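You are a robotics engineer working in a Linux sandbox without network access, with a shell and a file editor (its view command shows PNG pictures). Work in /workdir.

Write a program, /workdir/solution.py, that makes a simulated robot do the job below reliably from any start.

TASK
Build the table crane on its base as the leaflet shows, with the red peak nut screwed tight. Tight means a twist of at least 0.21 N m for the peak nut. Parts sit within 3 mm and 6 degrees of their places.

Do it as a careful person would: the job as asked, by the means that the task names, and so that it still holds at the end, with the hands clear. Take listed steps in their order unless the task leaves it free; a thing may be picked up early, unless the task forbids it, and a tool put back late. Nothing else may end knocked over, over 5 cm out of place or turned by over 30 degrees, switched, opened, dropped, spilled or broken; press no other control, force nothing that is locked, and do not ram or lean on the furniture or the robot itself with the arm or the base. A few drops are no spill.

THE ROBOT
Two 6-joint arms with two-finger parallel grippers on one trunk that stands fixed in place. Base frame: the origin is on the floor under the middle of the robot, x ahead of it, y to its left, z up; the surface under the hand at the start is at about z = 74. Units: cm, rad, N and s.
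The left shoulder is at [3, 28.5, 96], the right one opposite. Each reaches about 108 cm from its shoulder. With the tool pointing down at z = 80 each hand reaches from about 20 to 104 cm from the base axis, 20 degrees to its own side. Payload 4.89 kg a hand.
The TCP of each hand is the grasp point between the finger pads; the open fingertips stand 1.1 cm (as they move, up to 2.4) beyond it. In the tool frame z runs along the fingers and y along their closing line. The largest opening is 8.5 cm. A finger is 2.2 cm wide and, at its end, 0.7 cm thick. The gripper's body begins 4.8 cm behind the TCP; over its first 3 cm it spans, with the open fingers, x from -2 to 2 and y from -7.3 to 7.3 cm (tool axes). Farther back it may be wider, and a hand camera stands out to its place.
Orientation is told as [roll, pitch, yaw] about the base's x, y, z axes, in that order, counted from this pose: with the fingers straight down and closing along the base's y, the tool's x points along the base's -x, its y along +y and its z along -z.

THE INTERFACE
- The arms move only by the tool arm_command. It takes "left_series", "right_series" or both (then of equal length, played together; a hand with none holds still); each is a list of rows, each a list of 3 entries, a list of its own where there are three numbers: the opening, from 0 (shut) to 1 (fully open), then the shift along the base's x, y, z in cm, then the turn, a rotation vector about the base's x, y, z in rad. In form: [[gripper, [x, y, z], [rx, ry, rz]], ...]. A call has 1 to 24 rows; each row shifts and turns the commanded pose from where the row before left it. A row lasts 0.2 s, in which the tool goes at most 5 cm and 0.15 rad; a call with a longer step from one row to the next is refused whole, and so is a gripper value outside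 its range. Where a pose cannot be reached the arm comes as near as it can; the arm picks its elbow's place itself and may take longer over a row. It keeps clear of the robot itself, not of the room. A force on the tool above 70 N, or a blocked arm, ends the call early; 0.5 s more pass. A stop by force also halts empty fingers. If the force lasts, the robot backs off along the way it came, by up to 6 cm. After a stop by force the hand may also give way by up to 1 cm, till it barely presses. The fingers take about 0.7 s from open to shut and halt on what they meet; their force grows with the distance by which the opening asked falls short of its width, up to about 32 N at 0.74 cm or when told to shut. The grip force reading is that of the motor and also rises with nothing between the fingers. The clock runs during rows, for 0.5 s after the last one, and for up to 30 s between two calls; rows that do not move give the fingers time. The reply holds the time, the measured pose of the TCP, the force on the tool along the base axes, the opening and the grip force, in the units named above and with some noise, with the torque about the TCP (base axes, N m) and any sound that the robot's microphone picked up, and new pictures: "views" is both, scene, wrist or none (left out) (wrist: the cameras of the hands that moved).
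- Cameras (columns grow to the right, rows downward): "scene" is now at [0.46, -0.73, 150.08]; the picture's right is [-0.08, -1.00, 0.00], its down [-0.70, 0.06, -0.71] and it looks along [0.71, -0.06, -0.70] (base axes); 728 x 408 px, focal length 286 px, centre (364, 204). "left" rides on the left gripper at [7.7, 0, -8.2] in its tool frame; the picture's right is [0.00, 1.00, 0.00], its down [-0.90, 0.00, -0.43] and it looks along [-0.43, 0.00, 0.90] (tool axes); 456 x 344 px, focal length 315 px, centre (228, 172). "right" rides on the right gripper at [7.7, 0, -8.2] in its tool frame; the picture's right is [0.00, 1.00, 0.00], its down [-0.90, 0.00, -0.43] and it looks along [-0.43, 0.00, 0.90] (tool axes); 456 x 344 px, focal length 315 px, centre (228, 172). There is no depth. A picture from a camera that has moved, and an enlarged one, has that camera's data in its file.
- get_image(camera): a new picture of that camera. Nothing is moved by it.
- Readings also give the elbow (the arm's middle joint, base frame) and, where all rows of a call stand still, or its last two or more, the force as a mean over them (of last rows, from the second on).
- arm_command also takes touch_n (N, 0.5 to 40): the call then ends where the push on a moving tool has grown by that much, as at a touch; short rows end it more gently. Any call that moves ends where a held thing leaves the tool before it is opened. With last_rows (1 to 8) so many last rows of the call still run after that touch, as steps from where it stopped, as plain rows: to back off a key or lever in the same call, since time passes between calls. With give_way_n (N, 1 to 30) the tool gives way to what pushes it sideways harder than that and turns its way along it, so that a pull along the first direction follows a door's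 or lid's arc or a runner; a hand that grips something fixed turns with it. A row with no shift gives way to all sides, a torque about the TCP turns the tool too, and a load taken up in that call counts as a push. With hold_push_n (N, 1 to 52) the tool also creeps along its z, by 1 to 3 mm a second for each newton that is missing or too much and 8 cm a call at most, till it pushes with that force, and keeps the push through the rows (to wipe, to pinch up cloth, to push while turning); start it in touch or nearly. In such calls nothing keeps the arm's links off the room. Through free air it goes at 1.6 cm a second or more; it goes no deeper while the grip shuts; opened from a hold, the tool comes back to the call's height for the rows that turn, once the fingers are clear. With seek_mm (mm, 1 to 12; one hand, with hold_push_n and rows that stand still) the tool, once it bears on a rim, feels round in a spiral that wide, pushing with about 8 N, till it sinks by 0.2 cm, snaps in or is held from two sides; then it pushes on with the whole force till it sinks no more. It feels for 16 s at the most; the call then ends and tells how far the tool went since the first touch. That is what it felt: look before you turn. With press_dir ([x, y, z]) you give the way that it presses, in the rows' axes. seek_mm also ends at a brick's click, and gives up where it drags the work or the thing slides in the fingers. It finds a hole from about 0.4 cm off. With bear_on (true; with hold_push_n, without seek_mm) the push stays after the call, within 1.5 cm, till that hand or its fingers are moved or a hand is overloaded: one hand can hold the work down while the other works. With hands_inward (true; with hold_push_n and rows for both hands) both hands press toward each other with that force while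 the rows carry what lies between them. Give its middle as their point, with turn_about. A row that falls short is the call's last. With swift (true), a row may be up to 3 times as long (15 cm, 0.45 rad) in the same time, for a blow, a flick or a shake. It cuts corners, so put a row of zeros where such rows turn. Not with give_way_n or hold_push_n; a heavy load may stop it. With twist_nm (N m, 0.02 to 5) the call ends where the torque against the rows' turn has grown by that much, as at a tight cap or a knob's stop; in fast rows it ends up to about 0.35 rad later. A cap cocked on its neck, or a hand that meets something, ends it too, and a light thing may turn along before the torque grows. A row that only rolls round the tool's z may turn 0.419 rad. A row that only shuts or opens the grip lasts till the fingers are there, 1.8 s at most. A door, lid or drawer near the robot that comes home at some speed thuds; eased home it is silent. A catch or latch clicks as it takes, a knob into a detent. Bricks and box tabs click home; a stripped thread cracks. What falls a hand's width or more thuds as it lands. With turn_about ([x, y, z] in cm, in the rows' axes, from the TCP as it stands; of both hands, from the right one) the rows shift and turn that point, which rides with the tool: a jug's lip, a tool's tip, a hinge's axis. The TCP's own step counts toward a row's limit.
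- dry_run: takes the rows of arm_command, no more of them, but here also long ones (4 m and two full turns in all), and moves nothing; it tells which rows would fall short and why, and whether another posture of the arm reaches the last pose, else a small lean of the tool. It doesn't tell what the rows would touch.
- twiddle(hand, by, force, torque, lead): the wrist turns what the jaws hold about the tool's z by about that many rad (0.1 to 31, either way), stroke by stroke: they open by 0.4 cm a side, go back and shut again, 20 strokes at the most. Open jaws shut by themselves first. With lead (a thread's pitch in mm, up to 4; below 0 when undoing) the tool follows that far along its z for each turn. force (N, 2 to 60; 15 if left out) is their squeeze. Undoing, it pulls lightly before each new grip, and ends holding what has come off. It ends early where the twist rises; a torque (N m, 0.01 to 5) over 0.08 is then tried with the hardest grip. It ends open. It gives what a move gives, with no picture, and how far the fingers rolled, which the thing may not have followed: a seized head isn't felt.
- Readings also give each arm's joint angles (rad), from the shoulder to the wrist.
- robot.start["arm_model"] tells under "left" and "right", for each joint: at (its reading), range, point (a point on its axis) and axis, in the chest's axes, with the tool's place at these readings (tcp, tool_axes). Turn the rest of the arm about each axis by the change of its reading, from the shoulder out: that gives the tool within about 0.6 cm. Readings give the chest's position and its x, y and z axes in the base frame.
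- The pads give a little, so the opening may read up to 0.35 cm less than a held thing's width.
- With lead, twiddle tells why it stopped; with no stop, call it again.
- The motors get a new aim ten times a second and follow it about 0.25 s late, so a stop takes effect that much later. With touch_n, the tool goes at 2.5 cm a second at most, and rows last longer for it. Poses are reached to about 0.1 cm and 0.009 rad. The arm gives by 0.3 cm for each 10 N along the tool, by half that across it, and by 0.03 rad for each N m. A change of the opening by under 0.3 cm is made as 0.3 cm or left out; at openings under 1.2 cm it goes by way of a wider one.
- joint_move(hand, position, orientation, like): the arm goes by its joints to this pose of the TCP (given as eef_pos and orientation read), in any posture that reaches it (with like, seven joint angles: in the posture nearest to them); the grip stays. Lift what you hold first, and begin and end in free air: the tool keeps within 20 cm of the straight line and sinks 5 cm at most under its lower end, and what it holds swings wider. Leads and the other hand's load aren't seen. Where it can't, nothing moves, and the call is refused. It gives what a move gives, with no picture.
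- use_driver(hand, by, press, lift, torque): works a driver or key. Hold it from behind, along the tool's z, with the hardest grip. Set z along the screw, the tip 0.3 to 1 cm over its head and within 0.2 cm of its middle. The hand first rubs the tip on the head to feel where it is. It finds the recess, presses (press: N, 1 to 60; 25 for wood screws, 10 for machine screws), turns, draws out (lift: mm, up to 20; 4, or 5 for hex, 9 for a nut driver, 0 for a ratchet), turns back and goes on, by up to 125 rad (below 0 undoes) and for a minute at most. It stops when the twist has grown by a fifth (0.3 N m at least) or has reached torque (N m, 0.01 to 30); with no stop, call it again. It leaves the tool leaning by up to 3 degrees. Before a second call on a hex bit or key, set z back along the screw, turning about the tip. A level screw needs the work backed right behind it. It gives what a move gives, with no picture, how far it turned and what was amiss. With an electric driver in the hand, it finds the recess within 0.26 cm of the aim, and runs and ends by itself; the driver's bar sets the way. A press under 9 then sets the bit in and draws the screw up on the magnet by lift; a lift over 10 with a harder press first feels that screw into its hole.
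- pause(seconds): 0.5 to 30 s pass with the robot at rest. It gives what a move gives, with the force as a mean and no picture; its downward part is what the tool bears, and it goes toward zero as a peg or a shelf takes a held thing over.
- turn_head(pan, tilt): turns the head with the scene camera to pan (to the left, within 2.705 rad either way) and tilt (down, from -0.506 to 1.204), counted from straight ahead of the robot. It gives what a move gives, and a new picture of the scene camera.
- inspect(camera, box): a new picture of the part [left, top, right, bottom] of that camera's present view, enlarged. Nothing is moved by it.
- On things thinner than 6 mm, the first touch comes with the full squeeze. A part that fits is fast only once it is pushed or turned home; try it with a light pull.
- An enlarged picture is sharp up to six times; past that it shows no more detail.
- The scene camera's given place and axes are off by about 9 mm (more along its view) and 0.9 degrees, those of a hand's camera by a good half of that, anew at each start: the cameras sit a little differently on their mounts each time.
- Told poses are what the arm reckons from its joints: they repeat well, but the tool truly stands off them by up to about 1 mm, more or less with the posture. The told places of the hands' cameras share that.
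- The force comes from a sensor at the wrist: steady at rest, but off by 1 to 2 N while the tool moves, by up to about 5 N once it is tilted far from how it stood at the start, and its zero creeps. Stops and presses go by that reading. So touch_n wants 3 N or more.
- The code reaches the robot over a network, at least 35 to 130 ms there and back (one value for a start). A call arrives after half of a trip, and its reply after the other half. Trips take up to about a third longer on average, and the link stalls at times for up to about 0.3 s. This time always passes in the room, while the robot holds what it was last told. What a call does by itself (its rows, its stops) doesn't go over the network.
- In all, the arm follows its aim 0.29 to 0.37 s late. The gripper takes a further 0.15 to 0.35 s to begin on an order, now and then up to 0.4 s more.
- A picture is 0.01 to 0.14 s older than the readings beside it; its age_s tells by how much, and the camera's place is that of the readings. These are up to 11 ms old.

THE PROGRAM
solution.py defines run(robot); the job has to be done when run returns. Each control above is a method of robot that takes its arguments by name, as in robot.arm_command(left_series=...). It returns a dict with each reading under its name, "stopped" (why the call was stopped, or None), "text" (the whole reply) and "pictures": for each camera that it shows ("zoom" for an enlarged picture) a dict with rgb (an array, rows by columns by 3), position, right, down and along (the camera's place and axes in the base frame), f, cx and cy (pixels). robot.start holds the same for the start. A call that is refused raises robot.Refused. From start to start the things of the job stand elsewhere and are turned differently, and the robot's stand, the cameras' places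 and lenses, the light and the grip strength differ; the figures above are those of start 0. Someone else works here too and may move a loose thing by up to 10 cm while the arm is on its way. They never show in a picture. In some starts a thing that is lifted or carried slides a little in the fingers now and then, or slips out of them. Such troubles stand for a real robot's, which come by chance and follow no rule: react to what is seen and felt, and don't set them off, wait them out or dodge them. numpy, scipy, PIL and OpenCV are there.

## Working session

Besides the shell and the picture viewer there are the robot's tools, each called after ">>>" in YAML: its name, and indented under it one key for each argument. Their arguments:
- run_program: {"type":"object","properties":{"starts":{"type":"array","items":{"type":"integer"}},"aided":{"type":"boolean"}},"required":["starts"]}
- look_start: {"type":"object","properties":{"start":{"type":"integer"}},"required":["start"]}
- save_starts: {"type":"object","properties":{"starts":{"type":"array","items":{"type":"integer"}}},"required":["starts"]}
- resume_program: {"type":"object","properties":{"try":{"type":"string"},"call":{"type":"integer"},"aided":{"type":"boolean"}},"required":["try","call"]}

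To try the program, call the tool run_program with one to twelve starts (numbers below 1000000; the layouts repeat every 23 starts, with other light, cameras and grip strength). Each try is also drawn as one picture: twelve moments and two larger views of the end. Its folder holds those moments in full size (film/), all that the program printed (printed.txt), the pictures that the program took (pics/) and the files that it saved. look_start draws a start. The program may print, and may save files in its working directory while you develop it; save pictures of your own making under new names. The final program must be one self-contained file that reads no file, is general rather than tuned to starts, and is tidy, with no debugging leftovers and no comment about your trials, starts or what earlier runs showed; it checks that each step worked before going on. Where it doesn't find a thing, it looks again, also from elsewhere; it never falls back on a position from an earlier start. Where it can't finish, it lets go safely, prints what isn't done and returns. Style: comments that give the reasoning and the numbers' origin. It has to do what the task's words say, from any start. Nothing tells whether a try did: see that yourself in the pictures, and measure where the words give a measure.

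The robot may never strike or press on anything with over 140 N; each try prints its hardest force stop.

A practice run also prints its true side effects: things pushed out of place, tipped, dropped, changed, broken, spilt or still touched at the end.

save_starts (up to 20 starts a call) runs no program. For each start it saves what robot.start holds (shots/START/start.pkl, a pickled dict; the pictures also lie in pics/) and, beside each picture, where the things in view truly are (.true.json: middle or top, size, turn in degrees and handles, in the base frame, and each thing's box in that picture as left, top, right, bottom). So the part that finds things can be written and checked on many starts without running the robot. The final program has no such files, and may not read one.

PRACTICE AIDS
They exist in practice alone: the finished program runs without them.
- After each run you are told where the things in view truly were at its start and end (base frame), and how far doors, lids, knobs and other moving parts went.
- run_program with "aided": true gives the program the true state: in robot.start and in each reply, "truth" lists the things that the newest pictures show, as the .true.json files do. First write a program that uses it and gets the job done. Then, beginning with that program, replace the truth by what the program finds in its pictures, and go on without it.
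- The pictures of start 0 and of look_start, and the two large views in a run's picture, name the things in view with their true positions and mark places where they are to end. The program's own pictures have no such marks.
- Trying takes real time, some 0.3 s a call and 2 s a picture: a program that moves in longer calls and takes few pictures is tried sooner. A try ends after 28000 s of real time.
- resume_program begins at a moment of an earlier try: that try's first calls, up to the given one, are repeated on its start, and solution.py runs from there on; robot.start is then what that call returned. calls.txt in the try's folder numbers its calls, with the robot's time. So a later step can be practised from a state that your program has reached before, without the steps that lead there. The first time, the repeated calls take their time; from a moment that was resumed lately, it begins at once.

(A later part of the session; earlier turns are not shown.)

```bash
cd /workdir && cat src/c_body.py src/d_world.py src/e_hand.py
```

```text
# --------------------------------------------------------- the robot's body

FULL_GAP = 8.53    # the gap that the fingers read when told to open fully
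SLACK = .5         # room between each pad and the part as the fingers go round it
# Fingers straight down, closing along the base's y: the zero of the told orientations.
FINGERS_DOWN = np.diag([-1., 1., -1.])
CAMERA = np.array([7.7, 0, -8.2])    # in the tool frame


def fingertip(gap):
    """How far the tips stand beyond the TCP.  Each finger swings on a link of 5.7 cm."""
    return math.sqrt(5.7 ** 2 - (gap / 2 - .6) ** 2) - 3.28


def chain(a, b, radius, xs=(0,)):
    """Balls along a link from a to b, given as (y, z) in the tool frame."""
    steps = np.linspace(0, 1, int(math.dist(a, b) / (1.3 * radius)) + 2)
    return [(x, *(np.array(a) * (1 - t) + np.array(b) * t), radius) for t in steps for x in xs]


def pad_balls(gap):
    """Balls (x, y, z, radius) that fill both pads: 2.2 wide, 3.75 long, 0.7 thick at the end and 1 behind it."""
    y, tip = gap / 2, fingertip(gap)
    one = np.array(chain((y + .37, tip - .33), (y + .37, tip - .6), .37, (-.77, -.26, .26, .77))
                   + chain((y + .52, tip - 1.1), (y + .55, tip - 3.5), .52, (-.62, 0, .62)))
    return np.vstack([one, one * [1, -1, 1, 1]])


def gripper_balls(gap):
    """Balls that fill the rest of the gripper, measured in side views of it."""
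    y, tip = gap / 2, fingertip(gap)
    knuckle, corner = (y + .65, tip - 4.3), (y + 2.4, tip - 4.8)
    elbow = (5.4 + .11 * gap, -6.1 - .28 * gap)
    one = np.array(chain(knuckle, (1.3, -7.6), .65, (-1.3, 0, 1.3)) + chain(knuckle, corner, .7, (-.7, .7))
                   + chain(corner, elbow, .8, (-1, 0, 1)) + chain(elbow, (3, -8.3), .9))
    palm = [(x, y, -5.9, 1.15) for x in (-.9, .9) for y in (-1.5, 0, 1.5)] + [(0, -2, -8, 2.2), (0, 2, -8, 2.2)]
    barrel = [(2.3 * math.cos(t), 2.3 * math.sin(t), -11, 1.6) for t in np.arange(8) * math.pi / 4]
    barrel += [(0, 0, z, 4.2) for z in (-14, -17, -20)]
    cameras = [(8.3, 0, -9.5, 2.1), (5.5, 0, -11.3, 1.2)] + [(-4.3, y, z, 1.4) for y in (-.8, .8) for z in (-9, -11)]
    return np.vstack([one, one * [1, -1, 1, 1], palm, barrel, cameras])


class Grip:
    """A way to hold a part: the tool's pose in the part's frame."""

    def __init__(self, tool, width, cost):
        self.tool, self.width, self.cost = tool, width, cost
        self.pitch = math.acos(np.clip(-tool[2, 2], -1, 1))
        self.open = width + 2 * SLACK


def list_grips(shape):
    """Grips on each pair of faces, from all sides and at several depths."""
    grips = []
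    for axis, middle, half, cost in shape.faces:
        width, tip = 2 * half[axis], fingertip(2 * half[axis])
        spots = middle + grid(*[[0] if k == axis else spread(half[k] - .05, .12) for k in range(3)])
        # A good grip has 3.5 cm^2 of the face under the pads, or all of a smaller one.
        size = 4 * np.prod(half) / half[axis]
        enough = min(3.5 / size, 1)
        balls = np.vstack([pad_balls(width + 2 * SLACK), gripper_balls(width)])
        start = -UP if axis < 2 else np.array([1., 0, 0])
        # A half turn of the part stands in for a half turn of the hand.
        signs = (1,) if shape.turns > 1 and axis < 2 else (1, -1)
        for sign, angle in itertools.product(signs, np.arange(-170, 181, 10) * DEG):
            y = sign * np.eye(3)[axis]
            z = turn(angle * y) @ start
            R = np.c_[np.cross(y, z), y, z]
            # The small round parts need the pads off centre, to keep their corners off the table when tilted.
            slides = (0, -.35, .35) if shape.round and 25 * DEG < abs(angle) < 65 * DEG else (0,)
            for depth, slide in itertools.product((1.3, .9, .55, .25, 0, -.3), slides):
                tool = pose(middle + R @ [slide, 0, depth - tip], R)
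                local = apply(inverse(tool), spots)
                under = (np.abs(local[:, 0]) < 1.1) & (local[:, 2] < tip) & (local[:, 2] > tip - 3.75)
                share = min(under.mean() / enough, 1)
                if share < (.7 if size < 1.3 else .37):
                    continue
                points = apply(tool, balls[:, :3])
                if min((prism_distance(points - p[:3], p[3:6], p[6]) - balls[:, 3]).min() for p in shape.prisms) > .25:
                    # Seen along its axis, a round part doesn't show how it leans in the fingers.
                    blind = shape.round and abs(unit(apply(tool, [CAMERA])[0] - middle)[2]) > .9
                    grips.append(Grip(tool, width, cost + 1 - share + .05 * abs(depth - .9) + .1 * abs(slide) + .6 * blind))
    return grips


class Arm:
    """The arm's links, from the robot's own model.  The elbow stays up and the wrist points outward."""

    def __init__(self, start, side):
        model, chest = start['arm_model'][side], np.array(start['chest position'])
        root, shoulder, _, elbow, wrist1, wrist2, wrist3 = np.array(model['point']) + chest
        across = np.array(model['axis'][1])
        self.root = root
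        self.offsets = [(p - root) @ across for p in (shoulder, elbow, wrist2)]
        self.upper = length(np.cross(elbow - shoulder, across))
        self.fore = length(np.cross(wrist1 - elbow, across))
        z = np.array(model['tool_axes'][2])
        self.wrist = length(np.cross(wrist3 - wrist2, z))
        self.hand = (np.array(model['tcp']) + chest - wrist2) @ z
        self.roll_limit = model['range'][6][1] - .08

    def frame(self, p, z):
        """For tools at p pointing along z: the wrist's centre, the arm plane's normal, the wrist link's direction."""
        centre = p - self.hand * z
        d = centre - self.root
        far = np.maximum(np.hypot(d[:, 0], d[:, 1]), 20)
        heading = np.arctan2(d[:, 1], d[:, 0]) - np.arcsin(self.offsets[2] / far)
        across = np.c_[-np.sin(heading), np.cos(heading), 0 * heading]
        return centre, across, unit(np.cross(z, across))

    def rolls(self, T):
        """The last joint's angle: zero with the camera on the robot's side."""
        link = self.frame(T[:, :3, 3], T[:, :3, 2])[2]
        return np.arctan2((link * T[:, :3, 1]).sum(1), -(link * T[:, :3, 0]).sum(1))

    def tools(self, p, z, roll):
        link = self.frame(p, z)[2]
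        side = np.cross(link, z)
        c, s = np.cos(roll)[:, None], np.sin(roll)[:, None]
        return pose(p, np.stack([s * side - c * link, c * side + s * link, z], 2))

    def spare(self, T):
        """How much farther the arm could stretch; negative also where the wrist can't take the pose."""
        centre, across, link = self.frame(T[:, :3, 3], T[:, :3, 2])
        span = np.linalg.norm(centre - self.wrist * link - self.offsets[2] * across - self.root, axis=1)
        # Within 30 degrees of the plane's normal the wrist swings wildly for small turns of the tool.
        wrist_ok = (np.abs((T[:, :3, 2] * across).sum(1)) < .87) & (np.abs(self.rolls(T)) < self.roll_limit)
        return np.where(wrist_ok & (span > 25), self.upper + self.fore - span, -1.)

    def balls(self, T):
        """Centres (poses x balls x 3) and radii of balls that cover the arm from the elbow to the wrist."""
        centre, across, link = self.frame(T[:, :3, 3], T[:, :3, 2])
        second = centre - self.wrist * link
        first = second + (self.offsets[1] - self.offsets[2]) * across
        shoulder = self.root + self.offsets[1] * across
        span = np.linalg.norm(first - shoulder, axis=1, keepdims=True)
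        out = (first - shoulder) / span
        along = np.minimum((span ** 2 + self.upper ** 2 - self.fore ** 2) / (2 * span), self.upper)
        elbow = shoulder + along * out + np.sqrt(self.upper ** 2 - along ** 2) * np.cross(out, across)
        inward = unit(second - first)
        centres = [centre, centre - 2.5 * T[:, :3, 2], centre - 5 * link, second, second - 2.5 * link,
                   first - 2.5 * inward, first + 4 * inward, first + 8 * inward]
        centres += [first + t * (elbow - first) for t in np.linspace(0, 1, 10)]
        return np.stack(centres, 1), np.r_[np.full(8, 4.8), np.linspace(4.8, 5.5, 9), 7.5]


# ------------------------------------------------- the table and what is on it

class Step:
    """One part of the crane: its kind, the earlier part that takes it, and its place in that part's frame."""

    def __init__(self, name, on, at, depth, push):
        self.name, self.on, self.at = name, on, np.array(at, float)
        self.depth = depth    # how far it slides from the first possible touch to its seat
        self.push = push      # the force to seat it with; none beside the tower's axis, where 1 N would tip the tower


# The leaflet's order.  The base is part 0; its x runs along the jib, its FRONT stripe is at -y.
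# Winch, cab and hook share one picture.  The hook comes last of them, as it needs the others' weight to balance it.
STEPS = [Step('slab', 0, (5.8, 0, 1), 2.8, 12), Step('slab', 0, (-5.8, 0, 1), 2.8, 12),
         Step('slab', 0, (5.8, 0, 2.6), 1.2, 12), Step('slab', 0, (-5.8, 0, 2.6), 1.2, 12),
         Step('mast', 0, (0, 0, 1.6), 1.2, 12), Step('mast', 5, (0, 0, 5.4), 1.2, 10), Step('mast', 6, (0, 0, 5.4), 1.2, 10),
         Step('deck', 7, (0, 0, 5.4), 1.2, 10), Step('jib', 8, (0, 0, 2.3), 3.2, 8), Step('nut', 9, (0, 0, 2.2), 1, 3),
         Step('winch', 9, (-5.7, 0, .4), .8, 0), Step('cab', 8, (0, -3.9, 2.3), 1, 0), Step('hook', 9, (17.5, 0, 1), 5, 0),
         Step('counterweight', 9, (-8.95, 0, .4), .8, 0), Step('counterweight', 9, (-10.75, 0, .4), .8, 0)]
COUNTS = collections.Counter(['base', 'stand'] + [step.name for step in STEPS])
JIB, NUT = 9, 10    # their numbers in the crane
SEATED = .35        # under half of the shallowest fit's depth
THREAD = .75        # the nut meets its thread this far above its seat


def heading(T):
    return math.atan2(T[1, 0], T[0, 0])


def upright(T, z=None):
    """A pose without its lean; at another height, if one is given."""
    return shifted(spin(heading(T)), np.r_[T[:2, 3], T[2, 3] if z is None else z])


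def seat(step, below):
    """A step's pose on the part below: upright, whatever that part's slight lean."""
    return shifted(spin(heading(below)), apply(below, step.at[None])[0])


def last_turn(shape):
    """The number of the last step that could want a part of this kind."""
    return max(number for number, step in enumerate(STEPS, 1) if step.name == shape.name)


class Thing:
    """One part, where it is believed to be."""

    def __init__(self, shape, T, resting=True):
        self.shape, self.pose = shape, T
        self.resting = resting    # it lies flat on the table or in its place, as against leaning on something
        self.vague = False        # its pose is a guess, or a proper grip on it keeps failing

    @property
    def bottom(self):
        return apply(self.pose, self.shape.corners)[:, 2].min()

    @property
    def middle(self):
        return apply(self.pose, self.shape.middle[None])[0]

    @property
    def balls(self):
        return apply(self.pose, self.shape.balls[:, :3])[None], self.shape.balls[:, 3]


class World:
    def __init__(self, table):
        self.table = table
        self.kit = make_kit()
        self.things = []
        self.crane = []                  # the base and the parts built on it, in order
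        self.spots = np.zeros((0, 2))    # places on the table where a part may be set down

    def all(self, name):
        return [t for t in self.things if t.shape.name == name]

    def loose(self, name=None):
        return [t for t in self.things if t.shape.grips and t not in self.crane and name in (None, t.shape.name)]

    def others(self, *things):
        return [t for t in self.things if t not in things]

    def foreseen(self, base=None):
        """The whole crane as it will stand; on the base where it is, or on one at another pose."""
        parts = list(self.crane) if base is None else [Thing(self.kit['base'], base)]
        for step in STEPS[len(parts) - 1:]:
            parts.append(Thing(self.kit[step.name], seat(step, parts[step.on].pose)))
        return parts

    @property
    def step(self):
        """The step that comes next; None once all are done."""
        return STEPS[len(self.crane) - 1] if 0 < len(self.crane) <= len(STEPS) else None

    @property
    def place(self):
        return seat(self.step, self.crane[self.step.on].pose)

    def adopt(self, thing):
        """Counts a part as built in, if it sits in the next step's place.  Gives whether it does."""
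        name, place = thing.shape.name, self.place
        T = thing.shape.likest(thing.pose, place)
        aside, height = length(T[:2, 3] - place[:2, 3]), T[2, 3] - place[2, 3]
        askew = lean(T) if thing.shape.round else apart(T, place)[1]
        if name != self.step.name or askew > 5 * DEG or aside > SEATED or not -SEATED < height < SEATED + THREAD * (name == 'nut'):
            return False
        # The jib hangs a little askew until the nut is tight; the other parts sit level.
        thing.pose = T if name == 'jib' else upright(T, None if name == 'nut' else place[2, 3])
        thing.resting = True
        self.crane.append(thing)
        return True

    def lay(self, shape, T):
        """A loose part at T.  If that is about one of its rests on the table, it is set right on the table."""
        thing = Thing(shape, T)
        # A round part's rests are listed 15 degrees apart round its axis.
        flat = (shape.downs @ -T[2, :3]).max() > math.cos((9 if shape.round else 4) * DEG)
        thing.resting = flat and abs(thing.bottom - self.table) < .35
        if thing.resting and lean(shape.likest(T, np.eye(4))) < 4 * DEG:
            thing.pose = upright(shape.likest(T, np.eye(4)))
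        thing.pose = shifted(thing.pose, thing.resting * (self.table - thing.bottom) * UP)
        return thing

    def awkward(self):
        """The loose parts that lean or lie on something, or are where the crane is to stand; the topmost first."""
        crane = self.foreseen()
        things = [t for t in self.loose() if t.vague or not t.resting or self.part_room(t, crane[:last_turn(t.shape) + 1]) < .3]
        return sorted(things, key=lambda t: -t.bottom - .5 * t.middle[2])

    def shift(self, thing, T):
        """Gives a thing a new pose, and takes along what is built on it."""
        change, thing.pose = T @ inverse(thing.pose), T
        for step, part in zip(STEPS, self.crane[1:]):
            if self.crane[step.on] is thing:
                self.shift(part, change @ part.pose)

    def room(self, points, radii, things, floor=0.):
        """For each set of balls (sets x balls x 3), its least distance, up to 3 cm, from the things and from a floor over the table."""
        # The table's height is known best of all, so room above it counts double.
        room = np.minimum(2 * (points[..., 2] - radii - self.table - np.reshape(floor, (-1, 1))) - .15, 3)
        for thing in things:
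            near = np.linalg.norm(points - thing.middle, axis=-1) < thing.shape.radius + radii + 3
            if near.any():
                prisms = thing.shape.prisms
                local = apply(inverse(thing.pose), points[near])[:, None] - prisms[:, :3]
                distance = prism_distance(local, prisms[:, 3:6], prisms[:, 6]).min(1)
                room[near] = np.minimum(room[near], distance - np.broadcast_to(radii, near.shape)[near])
        return room.min(-1)

    def part_room(self, thing, things):
        return self.room(*thing.balls, things, -9)[0]

    def hand_room(self, arm, tools, gap, things, load=None, floor=0.):
        """The least room round the arm and its load (balls in the tool frame) for each tool pose."""
        if len(tools) > 200:
            return np.concatenate([self.hand_room(arm, tools[k:k + 200], gap, things, load, np.resize(floor, len(tools))[k:k + 200])
                                   for k in range(0, len(tools), 200)])
        # The farther from the pads, the less exact the model; the balls grow by that doubt.
        balls = [pad_balls(gap), gripper_balls(gap) + [0, 0, 0, .25]]
        balls = np.vstack(balls if load is None else balls + [load])
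        centres, radii = arm.balls(tools)
        points = np.concatenate([apply(tools, balls[:, :3]), centres], 1)
        return self.room(points, np.r_[balls[:, 3], radii + .7], things, floor)

    def blocks_view(self, tools, things):
        """For each tool pose, whether something stands between the hand's camera and the pads."""
        sight_line = np.linspace(CAMERA, [2, 0, 0], 9)
        return self.room(apply(tools, sight_line), np.full(9, .3), things) < .5


def carried(shape, tool_in_part):
    """The balls of a held part, in the tool frame."""
    return np.c_[apply(inverse(tool_in_part), shape.balls[:, :3]), shape.balls[:, 3]]


# ------------------------------------------------------------------- a hand

ROW_CM, ROW_RAD = 4.6, .138    # a little under what a row may do
EMPTY = .4                     # fingers that read less than this hold nothing


def line(A, B):
    """Poses from A to B, finely spaced, along a straight line and about one axis."""
    distance, angle = apart(A, B)
    t = np.linspace(0, 1, int(max(distance / .5, angle / .015)) + 2)[:, None]
    R = turn(t * turn_vector(B[:3, :3] @ A[:3, :3].T)) @ A[:3, :3]
    return pose(A[:3, 3] * (1 - t) + B[:3, 3] * t, R)


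def row_poses(leg, slow=1.):
    """Picks the rows' ends from finely spaced poses.  The first and last row are short: the arm lags and would cut corners."""
    turns = np.linalg.norm(turn_vector(leg[1:, :3, :3] @ np.swapaxes(leg[:-1, :3, :3], 1, 2)), axis=1)
    shifts = np.linalg.norm(np.diff(leg[:, :3, 3], axis=0), axis=1)
    clock = np.r_[0, np.cumsum(np.maximum(shifts / ROW_CM, turns / ROW_RAD) * slow + 1e-9)]
    if clock[-1] < .35:
        return leg[-1:]
    shares = np.r_[.35, np.ones(max(0, math.ceil(clock[-1] - .7))), .35]
    poses = []
    for at in np.interp(np.cumsum(shares) / shares.sum() * clock[-1], clock, np.arange(len(leg))):
        i = min(int(at), len(leg) - 2)
        A, B, t = leg[i], leg[i + 1], at - i
        poses.append(pose(A[:3, 3] * (1 - t) + B[:3, 3] * t, turn(t * turn_vector(B[:3, :3] @ A[:3, :3].T)) @ A[:3, :3]))
    return np.array(poses)


class Hand:
    def __init__(self, robot, side):
        self.robot, self.side = robot, side
        self.arm = Arm(robot.start, side)
        # Where it waits: beside its shoulder, high up, out of the other arm's way.
        self.rest = self.arm.tools(np.array([[42, 48 if side == 'left' else -48, 108.]]), -UP[None], np.zeros(1))[0]
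        self.opening = 1.
        self.holds = None    # the part in the fingers
        self.grip = None     # the tool's pose in that part's frame
        self.width = 0.      # the part's width between the pads
        self.origin = None   # the tool pose at which the part was taken
        self.offset = np.zeros(3)    # from its told position to the true one
        self.read(robot.start)
        picture = robot.start['pictures'][side]
        # Pixel centres lie half a pixel off the told coordinates.
        self.lens = picture['f'], np.array([picture['cx'], picture['cy']]) - .5, np.array(picture['rgb'].shape[1::-1])
        axes = Rotation.from_matrix(np.array([picture[k] for k in ('right', 'down', 'along')]).T).as_matrix()
        self.mount = inverse(self.tool) @ pose(picture['position'], axes)
        self.white = np.full(3, 150, np.float32)    # what the table's green last made of white

    def look(self):
        rgb = self.robot.get_image(camera=self.side)['pictures'][self.side]['rgb']
        return View(self, self.tool, self.gap).expose(rgb)

    def read(self, reply):
        R = Rotation.from_euler('xyz', reply[self.side + '_orientation']).as_matrix()
        self.tool = pose(reply[self.side + '_eef_pos'] + self.offset, R @ FINGERS_DOWN)
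        self.gap = reply[self.side + '_finger_gap']
        self.force = np.array(reply[self.side + '_wrist_force'])
        if self.holds:
            self.holds.pose = self.tool @ inverse(self.grip)
        return reply

    def rows(self, rows, **options):
        """Runs rows of (shift, turn); tells why they were stopped, if they were."""
        series = [[self.opening, [float(x) for x in shift], [float(x) for x in angle]] for shift, angle in rows]
        reply = self.read(self.robot.arm_command(**{self.side + '_series': series}, **options))
        if self.holds and (self.gap < EMPTY or 'left the tool' in (reply['stopped'] or '')):
            thing, self.holds = self.holds, None
            raise Dropped(thing)
        return reply['stopped']

    def follow(self, legs, slow=1., **options):
        """Moves along the legs.  A row of rest at the end lets the arm settle on its aim."""
        poses = np.concatenate([row_poses(leg, slow) for leg in legs] + [legs[-1][-1:]])
        before = np.concatenate([legs[0][:1], poses[:-1]])
        rows = list(zip(poses[:, :3, 3] - before[:, :3, 3],
                        turn_vector(poses[:, :3, :3] @ np.swapaxes(before[:, :3, :3], 1, 2))))
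        for part in np.array_split(np.arange(len(rows)), math.ceil(len(rows) / 24)):
            stopped = self.rows([rows[i] for i in part], **options)
            if stopped:
                return stopped
        return None

    def straight(self, T, slow=1., **options):
        return self.follow([line(self.tool, T)], slow, **options)

    @property
    def load(self):
        return carried(self.holds.shape, self.grip) if self.holds else None

    def set_gap(self, gap):
        """Sets the fingers and waits for them.  A gap of 0 grips with full force."""
        self.opening = min(gap / FULL_GAP, 1.)
        self.rows([(np.zeros(3), np.zeros(3))])
```

```bash
cd /workdir && cat src/f_plan.py
```

```text
# ------------------------------------------------------------------ planning

MOST_TILT = 62 * DEG    # beyond this the wrist comes down to the table
LEAST_SPARE = .5        # stretch kept in hand, as the elbow is slow near straight
WAY_ROOM = 1.3          # room kept on the way between places
LOOSE_HEIGHT = 6.6      # the tallest loose part
CARRY = 3.              # what one more carry costs, as against a poor grip or a tilted hand
LIFT = 2.5              # height above a grip or a place at which a way begins or ends


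def tilts(tools):
    return np.arccos(np.clip(-tools[..., 2, 2], -1, 1))


def level_pads(shape, tools, roll=0.):
    """Whether the pads close about level.  A round part would roll away from others; one with flat sides may lie askew."""
    return np.abs(tools[:, 2, 1]) < (.14 if shape.round else .72) + roll


def backed(tools, distance):
    """Open hands drawn back from a part: straight up, or along the pads where these are more than 15 degrees askew."""
    y = tools[..., :3, 1]
    return shifted(tools, distance * unit(UP - y * y[..., 2:] * (np.abs(y[..., 2:]) > .27)))


def arm_line(arm, A, B):
    """Poses from A to B with the last joint turning evenly, so that it never meets its end stop."""
    roll = arm.rolls(np.array([A, B]))
    angle = abs(roll[1] - roll[0]) + 1.2 * length(A[:3, 2] - B[:3, 2])
    t = np.linspace(0, 1, int(max(apart(A, B)[0] / 1.2, angle / .07)) + 2)
    mixed = np.multiply.outer(1 - t, A) + np.multiply.outer(t, B)
    return arm.tools(mixed[:, :3, 3], unit(mixed[:, :3, 2]), roll[0] * (1 - t) + roll[1] * t)


def find_way(world, arm, A, B, gap, things, load=None):
    """Legs of a short, free way from A to B, or None.  If it can, it passes above any loose part, as one may have been moved."""
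    return way_above(world, arm, A, B, gap, things, load, LOOSE_HEIGHT) or way_above(world, arm, A, B, gap, things, load, 0)


def way_above(world, arm, A, B, gap, things, load, height):
    ends = np.array([A, B])
    end_room = world.hand_room(arm, ends, gap, things, load)
    end_spare = min(arm.spare(ends).min(), LEAST_SPARE) - .05
    rolls = arm.rolls(ends)
    # If it can be helped, a part isn't carried over the table's front edge, where it would be lost if it slipped.
    least_x = min(*ends[:, 0, 3], *world.spots[:, 0]) - 2 if height and load is not None else 0
    known = {}

    def free(P, Q):
        key = P.tobytes() + Q.tobytes()
        if key not in known:
            leg = arm_line(arm, P, Q)
            known[key] = None
            if arm.spare(leg).min() > end_spare and leg[:, 0, 3].min() > least_x:
                # Near its ends a way can't have more room than they have.
                away = np.linalg.norm(leg[:, None, :3, 3] - ends[:, :3, 3], axis=2)
                needed = np.minimum(WAY_ROOM, (np.minimum(end_room - .1, .6) + .07 * away).min(1))
                floor = np.clip(1.5 * (np.linalg.norm(leg[:, None, :2, 3] - ends[:, :2, 3], axis=2).min(1) - 5), 0, height)
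                if all((world.hand_room(arm, leg[k], gap, things, load, floor[k]) >= needed[k]).all()
                       for k in (slice(2, None, 5), slice(None))):
                    known[key] = leg
        return known[key]

    def corner(k, d, tilt=1.):
        """End k shifted by d, with that share of its tilt, and drawn in toward the shoulder as far as the reach demands."""
        p = ends[k, :3, 3] + d - np.arange(0, 25, 1.5)[:, None] * unit((ends[k, :3, 3] - arm.root) * [1, 1, 0])
        tools = arm.tools(p, np.tile(unit(ends[k, :3, 2] * [tilt, tilt, 1]), (len(p), 1)), np.full(len(p), rolls[k]))
        return tools[np.argmax(arm.spare(tools) > LEAST_SPARE + .3)]

    def ways():
        yield [A, B]
        low = min(A[2, 3], B[2, 3])
        levels = world.table + np.array([7, 10, 13, 17, 22, 28, 34, 40, 47])
        for z in levels[levels > low + 1]:
            above = [corner(k, (z - T[2, 3]) * UP) if z > T[2, 3] + .5 else T for k, T in enumerate(ends)]
            yield from ([A, above[0], B], [A, above[1], B], [A, *above, B])
        # A hand that is tilted far may have to be righted before it can swing round.
        for z in levels[levels > low + 4][::2]:
            above = [corner(k, max(z - T[2, 3], 0) * UP) for k, T in enumerate(ends)]
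            righted = [corner(k, max(z - T[2, 3], 0) * UP, .4) for k, T in enumerate(ends)]
            yield [A, above[0], *righted, above[1], B]
        # Out from under the jib, or round the tower: corners drawn by lot.
        lots = np.random.default_rng(0)
        exits = [[corner(k, d) for d in lots.uniform([-16, -16, 0], [8, 16, 14], (40, 3))] for k in (0, 1)]
        exits = [[T] + [Q for Q in drawn if free(*[(T, Q), (Q, T)][k]) is not None][:6]
                 for k, (T, drawn) in enumerate(zip(ends, exits))]
        for P, Q, z in itertools.product(*exits, levels[[3, 6, 8]]):
            above = [corner(k, T[:3, 3] - ends[k, :3, 3] + max(z - T[2, 3], 0) * UP) for k, T in enumerate((P, Q))]
            yield [A, P, *above, Q, B]

    for stops in ways():
        pairs = [(P, Q) for P, Q in zip(stops, stops[1:]) if sum(apart(P, Q)) > 1e-3] or [(A, B)]
        if all(free(P, Q) is not None for P, Q in pairs):
            return [free(P, Q) for P, Q in pairs]
    return None


def stance_costs(world, arm, shape, T, grips, things, rise, rolls=(0,), shut_cost=.6):
    """For each grip on a part at T: the cost of the best tool pose (inf if there is none), and that pose.

    The hand has to be free to rise that far from it.  A roll tips the hand about its x axis for more reach;
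    the part then rights itself between the closing pads.  shut_cost is paid where the way straight up is barred.
    """
    tips = [pose([0, 0, fingertip(g.width) - .5]) for g in grips]
    rolled = np.array([[g.tool @ tip @ pose([0, 0, -g.width / 2 * abs(a)], turn([a, 0, 0])) @ inverse(tip)
                        for a in rolls] for g, tip in zip(grips, tips)])
    tools = (T @ shape.alike[None, :, None] @ rolled[:, None]).reshape(-1, 4, 4)
    count = len(shape.alike) * len(rolls)
    roll = np.abs(np.resize(rolls, len(tools)))
    ok = (tilts(tools) < MOST_TILT) & level_pads(shape, tools, roll)
    cost = np.full(len(tools), np.inf)
    high = [t for t in things if t.middle[2] > world.table + LOOSE_HEIGHT]
    for gap in {g.open for g in grips}:
        i = np.flatnonzero(ok & np.repeat([g.open == gap for g in grips], count))
        spare = np.minimum(arm.spare(tools[i]), arm.spare(shifted(tools[i], rise * UP)))
        i, spare = i[spare > LEAST_SPARE], spare[spare > LEAST_SPARE]
        room = np.full(len(i), np.inf)
        for up in (0, rise / 2, rise):
            if len(i):
                room = np.minimum(room, world.hand_room(arm, backed(tools[i], up), gap, things))
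                i, spare, room = i[room > .15], spare[room > .15], room[room > .15]
        if len(i):
            shut = np.min([world.hand_room(arm, shifted(tools[i], up * UP), gap, high) for up in (7, 12, 17, 22)], 0) < .8
            cost[i] = (.8 * tilts(tools[i]) ** 2 + 8 * roll[i] + .6 * np.maximum(0, 1 - room / .6) + np.where(shut, shut_cost, 0)
                       + .4 * np.maximum(0, 1 - spare / 2.5) + .03 * arm.rolls(tools[i]) ** 2
                       + .5 * world.blocks_view(shifted(tools[i], rise * UP), high))
    cost, tools = cost.reshape(len(grips), count), tools.reshape(len(grips), count, 4, 4)
    best = cost.argmin(1)
    return cost.min(1), tools[np.arange(len(grips)), best]


def cheapest(options):
    return min(cost.min() for cost, _ in options.values())


class Move:
    """One carry: a hand takes a part with a grip at pick and lets go of it at place; if final, that is on the crane.

    A move without a place is a rough pinch, after which the part is set down as well as may be.
    """

    def __init__(self, cost, hand, thing, grip, pick, place, final):
        self.cost, self.hand, self.thing, self.grip = cost, hand, thing, grip
        self.pick, self.place, self.final = pick, place, final


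class Planner:
    def __init__(self, world, hands):
        self.world, self.hands = world, hands
        self.cleared = {}    # for each part, where it lay when it was last found to stay within reach
        self.failed = []     # tool poses at which something went wrong

    def next_move(self):
        """The next carry: one that tidies up or makes room for later steps if that is needed, else one that serves this step."""
        world, number, step = self.world, len(self.world.crane), self.world.step
        for thing in world.loose():
            thing.vague |= sum(length(tool[:3, 3] - thing.middle) < 3 for tool in self.failed) > 2
        for thing in world.awkward():
            move = None if thing.vague else self.put_aside(thing)
            move = move or self.pinch(thing) or self.make_room(thing)
            if move:
                return move
        move = self.bring_base() if number == 1 else self.rescue() if step.name in ('mast', 'deck', 'jib') else None
        if move:
            return move
        places = self.places(number, world.things)
        picks = {thing: self.picks(thing, world.others(thing)) for thing in world.loose(step.name)}
        moves = [move for thing in picks for move in self.direct(thing, picks[thing], places)]
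        for move in sorted(moves, key=lambda move: move.cost)[:6]:
            if self.passable(move, picks[move.thing], step.depth + 1):
                return move
        # Either the place is hemmed in, or the parts lie badly.
        if cheapest(places) > cheapest(self.places(number, world.others(*world.loose()))) + 1:
            thing = min(world.loose(), key=lambda t: length(t.middle - world.place[:3, 3]) - t.shape.radius)
            move = self.put_aside(thing) or self.pinch(thing)
            if move:
                return move
        for thing in picks:
            move = self.detour(thing, picks[thing], places) or self.make_room(thing) or self.pinch(thing)
            if move:
                return move
        raise Stuck(('no hand can take the %s to its place' if picks else 'the %s is nowhere to be seen') % step.name)

    def passable(self, move, picks, rise):
        """Whether there are ways to the part and on to its place.  If there is none to it, that pick is struck off."""
        world, hand, shape, above = self.world, move.hand, move.thing.shape, backed(move.pick, LIFT)
        if not find_way(world, hand.arm, hand.rest, above, move.grip.open, world.things):
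            costs, tools = picks[hand]
            costs[np.abs(tools - move.pick)[:, :3, :3].max((1, 2)) < .1] = np.inf
            return False
        return bool(find_way(world, hand.arm, above, shifted(move.place, rise * UP), move.grip.width,
                             world.others(move.thing), carried(shape, move.grip.tool)))

    def places(self, number, things, crane=None):
        """Options to put in the part with this number.  The wrist turns the nut, so that has to be held from straight above."""
        step, part = STEPS[number - 1], (crane or self.world.foreseen())[number]
        return self.options(part.shape, part.pose, things, step.depth + 1, .01 if step.name == 'nut' else math.pi)

    def put_aside(self, thing):
        """A move to a spot where a part can be had when its turn comes."""
        world, number = self.world, last_turn(thing.shape)
        ahead = world.foreseen()[len(world.crane):number]
        places = self.places(number, world.others(*world.loose()) + ahead)
        return self.detour(thing, self.picks(thing, world.others(thing)), places, ahead)

    def rescue(self):
        """A move for a part that the growing crane would shut in."""
        world = self.world
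        for thing in world.loose():
            number = last_turn(thing.shape)
            if number > len(world.crane) and length(thing.middle - self.cleared.get(thing, 0)) > .5:
                gone = [t for t in world.loose() if last_turn(t.shape) < number]
                then = world.others(thing, *gone) + world.foreseen()[len(world.crane):number]
                self.cleared[thing] = thing.middle
                # A grip that only just works may not work by then; at a cost of 1.3 the hand is tilted by about 50 degrees.
                now = cheapest(self.picks(thing, world.others(thing, *gone)))
                fair = self.within_reach(thing, then, max(1.3, now + .5))
                move = None if fair else self.put_aside(thing) or self.make_room(thing)
                if move:
                    del self.cleared[thing]
                    return move
        return None

    def within_reach(self, thing, things, limit=np.inf):
        """Whether a hand can take a part, at less than that cost, and bring it out."""
        for hand, (cost, tools) in self.picks(thing, things).items():
            for k in np.argsort(cost)[:2]:
                grip = thing.shape.grips[k]
                if cost[k] < limit and find_way(self.world, hand.arm, shifted(tools[k], LIFT * UP), hand.rest, grip.width,
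                                              things, carried(thing.shape, grip.tool)):
                    return True
        return False

    def make_room(self, thing):
        """A move that takes a neighbour away, if neighbours are what keeps the hands off a part."""
        world = self.world
        gaps = {t: world.part_room(thing, [t]) + length(t.middle - thing.middle) / 5 for t in world.loose() if t is not thing}
        near = sorted((t for t in gaps if gaps[t] < 6), key=gaps.get)
        if self.within_reach(thing, world.others(thing)) or not self.within_reach(thing, world.others(thing, *near)):
            return None
        alone = [t for t in near if self.within_reach(thing, world.others(thing, t))]
        return next(filter(None, map(self.put_aside, alone + near)), None)

    def bring_base(self):
        """A move that slides the base, as little as may be, to where the hands reach all of the crane."""
        world = self.world
        base = world.crane[0]
        fixed = world.others(base, *world.loose())

        def serves(T):
            crane = world.foreseen(T)
            return all(cheapest(self.places(n, fixed + crane[:n], crane)) < 1.1 for n in (10, 13, 15, 14, 11, 12))

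        def in_the_way(shift):
            path = [Thing(base.shape, shifted(base.pose, t * shift)) for t in np.linspace(0, 1, int(length(shift)) + 2)[1:]]
            return [t for t in world.others(base) if world.part_room(t, path) < min(.8, world.part_room(t, [base]) - .05)]

        if serves(base.pose):
            return None
        shifts = grid(np.arange(-18, 1, 1.5), np.arange(-15, 16, 1.5), (0,))
        # Putting a part out of the way counts as much as 4 cm more of sliding.
        blocks = [in_the_way(shift) for shift in shifts]
        for k in np.argsort([length(shift) + 4 * len(things) for shift, things in zip(shifts, blocks)]):
            T = shifted(base.pose, shifts[k])
            if not set(blocks[k]) & set(fixed) and serves(T):
                if blocks[k]:
                    move = self.put_aside(blocks[k][0])
                else:
                    things = world.others(base)
                    picks = self.picks(base, things)
                    hand = min(picks, key=lambda h: picks[h][0].min())
                    best = picks[hand][0].argmin()
                    pick = picks[hand][1][best]
                    move = Move(0, hand, base, base.shape.grips[best], pick, shifted(pick, shifts[k]), False)
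                if move and np.isfinite(move.cost):
                    return move
        return None

    def options(self, shape, T, things, rise=LIFT, pitch=math.pi, **more):
        """For each hand, the cost of every grip on a part at T, and the tool poses."""
        ks = [k for k, g in enumerate(shape.grips) if g.pitch <= pitch]
        found = {}
        for hand in self.hands:
            cost, tools = np.full(len(shape.grips), np.inf), np.zeros((len(shape.grips), 4, 4))
            cost[ks], tools[ks] = stance_costs(self.world, hand.arm, shape, T, [shape.grips[k] for k in ks], things, rise, **more)
            found[hand] = (cost + self.penalties(tools), tools)
        return found

    def picks(self, thing, things):
        """Options to take a part where it is, with rolled hands if no level hand does well."""
        found = self.options(thing.shape, thing.pose, things)
        if cheapest(found) > .8:
            found = self.options(thing.shape, thing.pose, things, rolls=np.arange(-15, 16, 5) * DEG)
        own = np.array([g.cost for g in thing.shape.grips])
        return {hand: (cost + own, tools) for hand, (cost, tools) in found.items()}

    def direct(self, thing, picks, places):
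        """Moves that take a part to its place with one grip, the best first."""
        moves = []
        for hand in self.hands:
            cost = picks[hand][0] + places[hand][0]
            moves += [Move(cost[k], hand, thing, thing.shape.grips[k], picks[hand][1][k], places[hand][1][k], True)
                      for k in np.argsort(cost)[:4] if np.isfinite(cost[k])]
        return sorted(moves, key=lambda move: move.cost)

    def free_spots(self, thing, things, count=14):
        """Well spaced spots on the table, those with much room and near the part first."""
        points = np.c_[self.world.spots, np.full(len(self.world.spots), self.world.table)]
        room = np.full(len(points), 9. + thing.shape.radius)
        for other in things:
            room = np.minimum(room, np.linalg.norm(points[:, None, :2] - other.balls[0][:, ::3, :2], axis=2).min(1))
        merit = room - .08 * np.linalg.norm(points - thing.middle, axis=1) - .15 * np.maximum(points[:, 0] - 74, 0)
        spots = []
        while len(spots) < count and merit.max() > -np.inf:
            spots.append(points[merit.argmax()])
            merit[np.linalg.norm(points - spots[-1], axis=1) < 6] = -np.inf
        return spots

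    def detour(self, thing, picks, places, ahead=()):
        """A move that sets a part down where, or as, it is fewer carries from its place.

        ahead: parts of the crane that will stand by then.
        """
        shape, world = thing.shape, self.world
        own = np.array([g.cost for g in shape.grips])
        levels = np.array([rest_costs(shape, k) for k in range(len(shape.rests))])
        # What is still to pay once the part is held with a grip: its place, or another rest and so on.
        onward = {hand: places[hand][0] + own for hand in self.hands}
        for _ in shape.rests:
            from_rest = (levels + np.minimum(*onward.values())).min(1)
            by_table = (levels + from_rest[:, None]).min(0) + own + CARRY
            onward = {hand: np.minimum(cost, by_table) for hand, cost in onward.items()}
        now, then = world.others(thing), world.others(thing) + list(ahead)
        ideals = (levels + np.minimum(*(cost for cost, _ in picks.values()))).min(1) + from_rest
        spots = self.free_spots(thing, then)
        best = None
        for r in np.argsort(ideals):
            for rank, spot in enumerate(spots):
                if np.isinf(ideals[r]) or best and best.cost < ideals[r] + .15 * rank:
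                    break
                for yaw in np.arange(0, 360, 30) * DEG:
                    T = lying(shape, shape.rests[r], yaw, spot)
                    if world.part_room(Thing(shape, T), then) < 1.5:
                        continue
                    cost, hand, k, tool = self.best_stance(shape, T, now, levels[r], {h: picks[h][0] for h in picks})
                    if np.isfinite(cost) and not (best and cost + from_rest[r] > best.cost):
                        cost += self.best_stance(shape, T, then, levels[r], onward, shut_cost=5)[0] + .05 * rank
                        move = Move(cost, hand, thing, shape.grips[k], picks[hand][1][k], tool, False)
                        if cost < (best.cost if best else np.inf) and self.passable(move, picks, LIFT):
                            best = move
        return best

    def pinch(self, thing):
        """A move that takes a part anyhow, when none of its own grips leads anywhere."""
        world, grips = self.world, list_pinches(thing)
        for k in range(0, min(len(grips), 1500), 150):
            moves = []
            for hand in self.hands:
                costs, tools = stance_costs(world, hand.arm, thing.shape, thing.pose, grips[k:k + 150], world.things, LIFT)
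                moves += [Move(cost + grip.cost, hand, thing, grip, tool, None, False)
                          for cost, grip, tool in zip(costs + self.penalties(tools), grips[k:], tools) if np.isfinite(cost)]
            for move in sorted(moves, key=lambda move: move.cost)[:12]:
                # Should the part slip out, the pads mustn't shut on something else.
                arm, gaps = move.hand.arm, np.arange(0, move.grip.width, 1.5)
                if (all(world.hand_room(arm, move.pick[None], gap, world.others(thing))[0] > -.3 for gap in gaps)
                        and find_way(world, arm, move.hand.rest, backed(move.pick, LIFT), move.grip.open, world.things)):
                    return move
        return None

    def way_down(self, hand):
        """The tool pose at which a hand sets down what it holds: in a rest, as near to one as the hand can turn it, or as it was."""
        world, thing, things = self.world, hand.holds, self.world.others(hand.holds)
        shape, gap = thing.shape, hand.width + 2 * SLACK
        costs, downs = release_costs(shape, hand.grip[:3, :3])
        # Where the fingers stand out beyond the part, it has to fall the last bit.
        balls = np.vstack([pad_balls(gap), gripper_balls(gap) + [0, 0, 0, .25]])
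        falls = (apply(hand.grip, balls[:, :3]) @ downs.T + balls[:, 3:]).max(0) + .25 - (shape.corners @ downs.T).max(0)
        falls, spots = np.maximum(falls, 0), self.free_spots(thing, things, 8)
        for k, spot in itertools.product(np.argsort(costs + 1.5 * falls)[:12], spots):
            poses = lying(shape, shape.lowered(downs[k]), np.arange(0, 360, 30) * DEG, spot + falls[k] * UP)
            tools = poses[[world.part_room(Thing(shape, T), things) > 2 for T in poses]] @ hand.grip
            tools = tools[hand.arm.spare(shifted(tools, 2 * LIFT * UP)) > 2] if len(tools) else tools
            for tool in sorted(tools, key=lambda T: apart(T, hand.tool)[1]):
                if (world.hand_room(hand.arm, shifted(tool, np.outer([0, LIFT, 9], UP)), gap, things).min() > .15
                        and find_way(world, hand.arm, shifted(hand.tool, LIFT * UP), shifted(tool, LIFT * UP), hand.gap, things, hand.load)):
                    return tool
        return hand.origin

    def penalties(self, tools):
        """Tool poses at which something went wrong before are tried again only if nothing else is nearly as good."""
        return sum((np.abs(tools - tool)[:, :3] < [.3, .3, .3, 1.5]).all((1, 2)) for tool in self.failed)

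    def best_stance(self, shape, T, things, least, dues, **more):
        """Tries the most promising grips on a part at T.  Gives cost (with its dues), hand, grip number and tool pose."""
        best = (np.inf, None, None, None)
        for hand in self.hands:
            promise = least + dues[hand]
            ks = [k for k in np.argsort(promise)[:6] if np.isfinite(promise[k])]
            if ks:
                cost, tools = stance_costs(self.world, hand.arm, shape, T, [shape.grips[k] for k in ks], things, LIFT, **more)
                cost += dues[hand][ks]
                if cost.min() < best[0]:
                    best = (cost.min(), hand, ks[cost.argmin()], tools[cost.argmin()])
        return best


def lying(shape, rest, yaw, spot):
    """The pose of a part in one of its rests, with its middle over a spot."""
    T = spin(yaw) @ rest
    return shifted(T, spot - apply(T, shape.middle[None])[..., 0, :] * [1, 1, 0])


@functools.lru_cache(None)
def rest_costs(shape, number):
    """What each grip costs at the least on a part in one of its rests on an empty table."""
    costs = []
    for grip in shape.grips:
        tools = shape.rests[number] @ shape.alike @ grip.tool
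        balls = np.vstack([pad_balls(grip.open), gripper_balls(grip.open) + [0, 0, 0, .25]])
        low = (apply(tools, balls[:, :3])[..., 2] - balls[:, 3]).min(1)
        ok = (tilts(tools) < MOST_TILT) & level_pads(shape, tools) & (low > .15)
        costs.append(np.where(ok, .8 * tilts(tools) ** 2, np.inf).min())
    return np.array(costs)


@functools.lru_cache(None)
def rest_dues(shape):
    """For each direction that points down in a rest: the angle to the nearest rest from which the part's own grips lead to its usual one."""
    grips = np.isfinite([rest_costs(shape, k) for k in range(len(shape.rests))])
    handy = shape.downs[np.linalg.matrix_power(grips @ grips.T, 4)[0]].reshape(-1, 3)
    return np.arccos(np.minimum(shape.downs.reshape(-1, 3) @ handy.T, 1).max(1))


def release_costs(shape, axes):
    """Costs of letting go of a part with one or another direction of it pointing down, and these directions.

    axes: the tool's, in the part's frame.  The part should be near a handy rest, and should lie low so that it can't fall far.
    """
    t, a = grid(np.arange(0, 61, 10) * DEG, np.arange(0, 360, 15) * DEG)[23:].T
    rests = shape.downs.reshape(-1, 3)
    downs = np.vstack([rests, np.c_[np.sin(t) * np.cos(a), np.sin(t) * np.sin(a), np.cos(t)] @ axes.T])
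    tilt, askew = (np.arccos(np.clip(x, -1, 1)) for x in (downs @ axes[:, 2], (downs @ rests.T).max(1)))
    height = ((shape.corners - shape.middle) @ downs.T).max(0)
    costs = 2 * (askew + rest_dues(shape)[(downs @ rests.T).argmax(1)]) + .3 * height + .3 * tilt ** 2
    return np.where(tilt < MOST_TILT, costs, np.inf), downs


def list_pinches(thing):
    """Grips on any two opposite patches of a part as it lies, the best first: firm, near its middle, and fit to right it."""
    shape, axes = thing.shape, thing.pose[:3, :3]
    skin, up = shape.skin[np.linalg.norm(shape.skin - shape.middle, axis=1) < 8] - shape.middle, axes[2]
    # The pads close level, or along one of the part's own axes.
    lines = np.vstack([spin(np.arange(0, 360, 20) * DEG)[:, :3, 0] @ axes, np.eye(3), -np.eye(3)])
    grips = []
    for y, pitch in itertools.product(lines[np.abs(lines @ up) < .72], np.array([0, -25, 25, -50, 50]) * DEG):
        z = turn(pitch * y) @ unit((y @ up) * y - up)
        R = np.c_[np.cross(y, z), y, z]
        points, turning = skin @ R, release_costs(shape, R)[0].min()
        for x in np.arange(-5.6, 5.7, .7):
            strip = points[np.abs(points[:, 0] - x) < 1.1]
            for tip in strip[:, 2].min() + np.array([.7, 1.3, 2.2, 3.2, 4.4]) if len(strip) else ():
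                under = strip[(strip[:, 2] < tip) & (strip[:, 2] > tip - 3.75)]
                low, high = under[:, 1].min(initial=0), under[:, 1].max(initial=0)
                one, other = under[under[:, 1] < low + .15, ::2], under[under[:, 1] > high - .15, ::2]
                if 1 < high - low < 7 and len(one) and len(other):
                    # How far the two patches face each other; the pads' friction holds an offset of a fifth of the width.
                    facing = np.minimum(one.max(0), other.max(0)) - np.maximum(one.min(0), other.min(0))
                    if facing.min() > -.2 * (high - low):
                        width = math.ceil(4 * (high - low)) / 4
                        tool = pose(shape.middle + R @ [x, (low + high) / 2, tip - fingertip(width)], R)
                        lever = length(np.vstack([one, other]).mean(0))
                        grips.append(Grip(tool, width, turning + .2 * lever - .7 * np.minimum(facing, 1).sum()))
    return sorted(grips, key=lambda grip: grip.cost)
```

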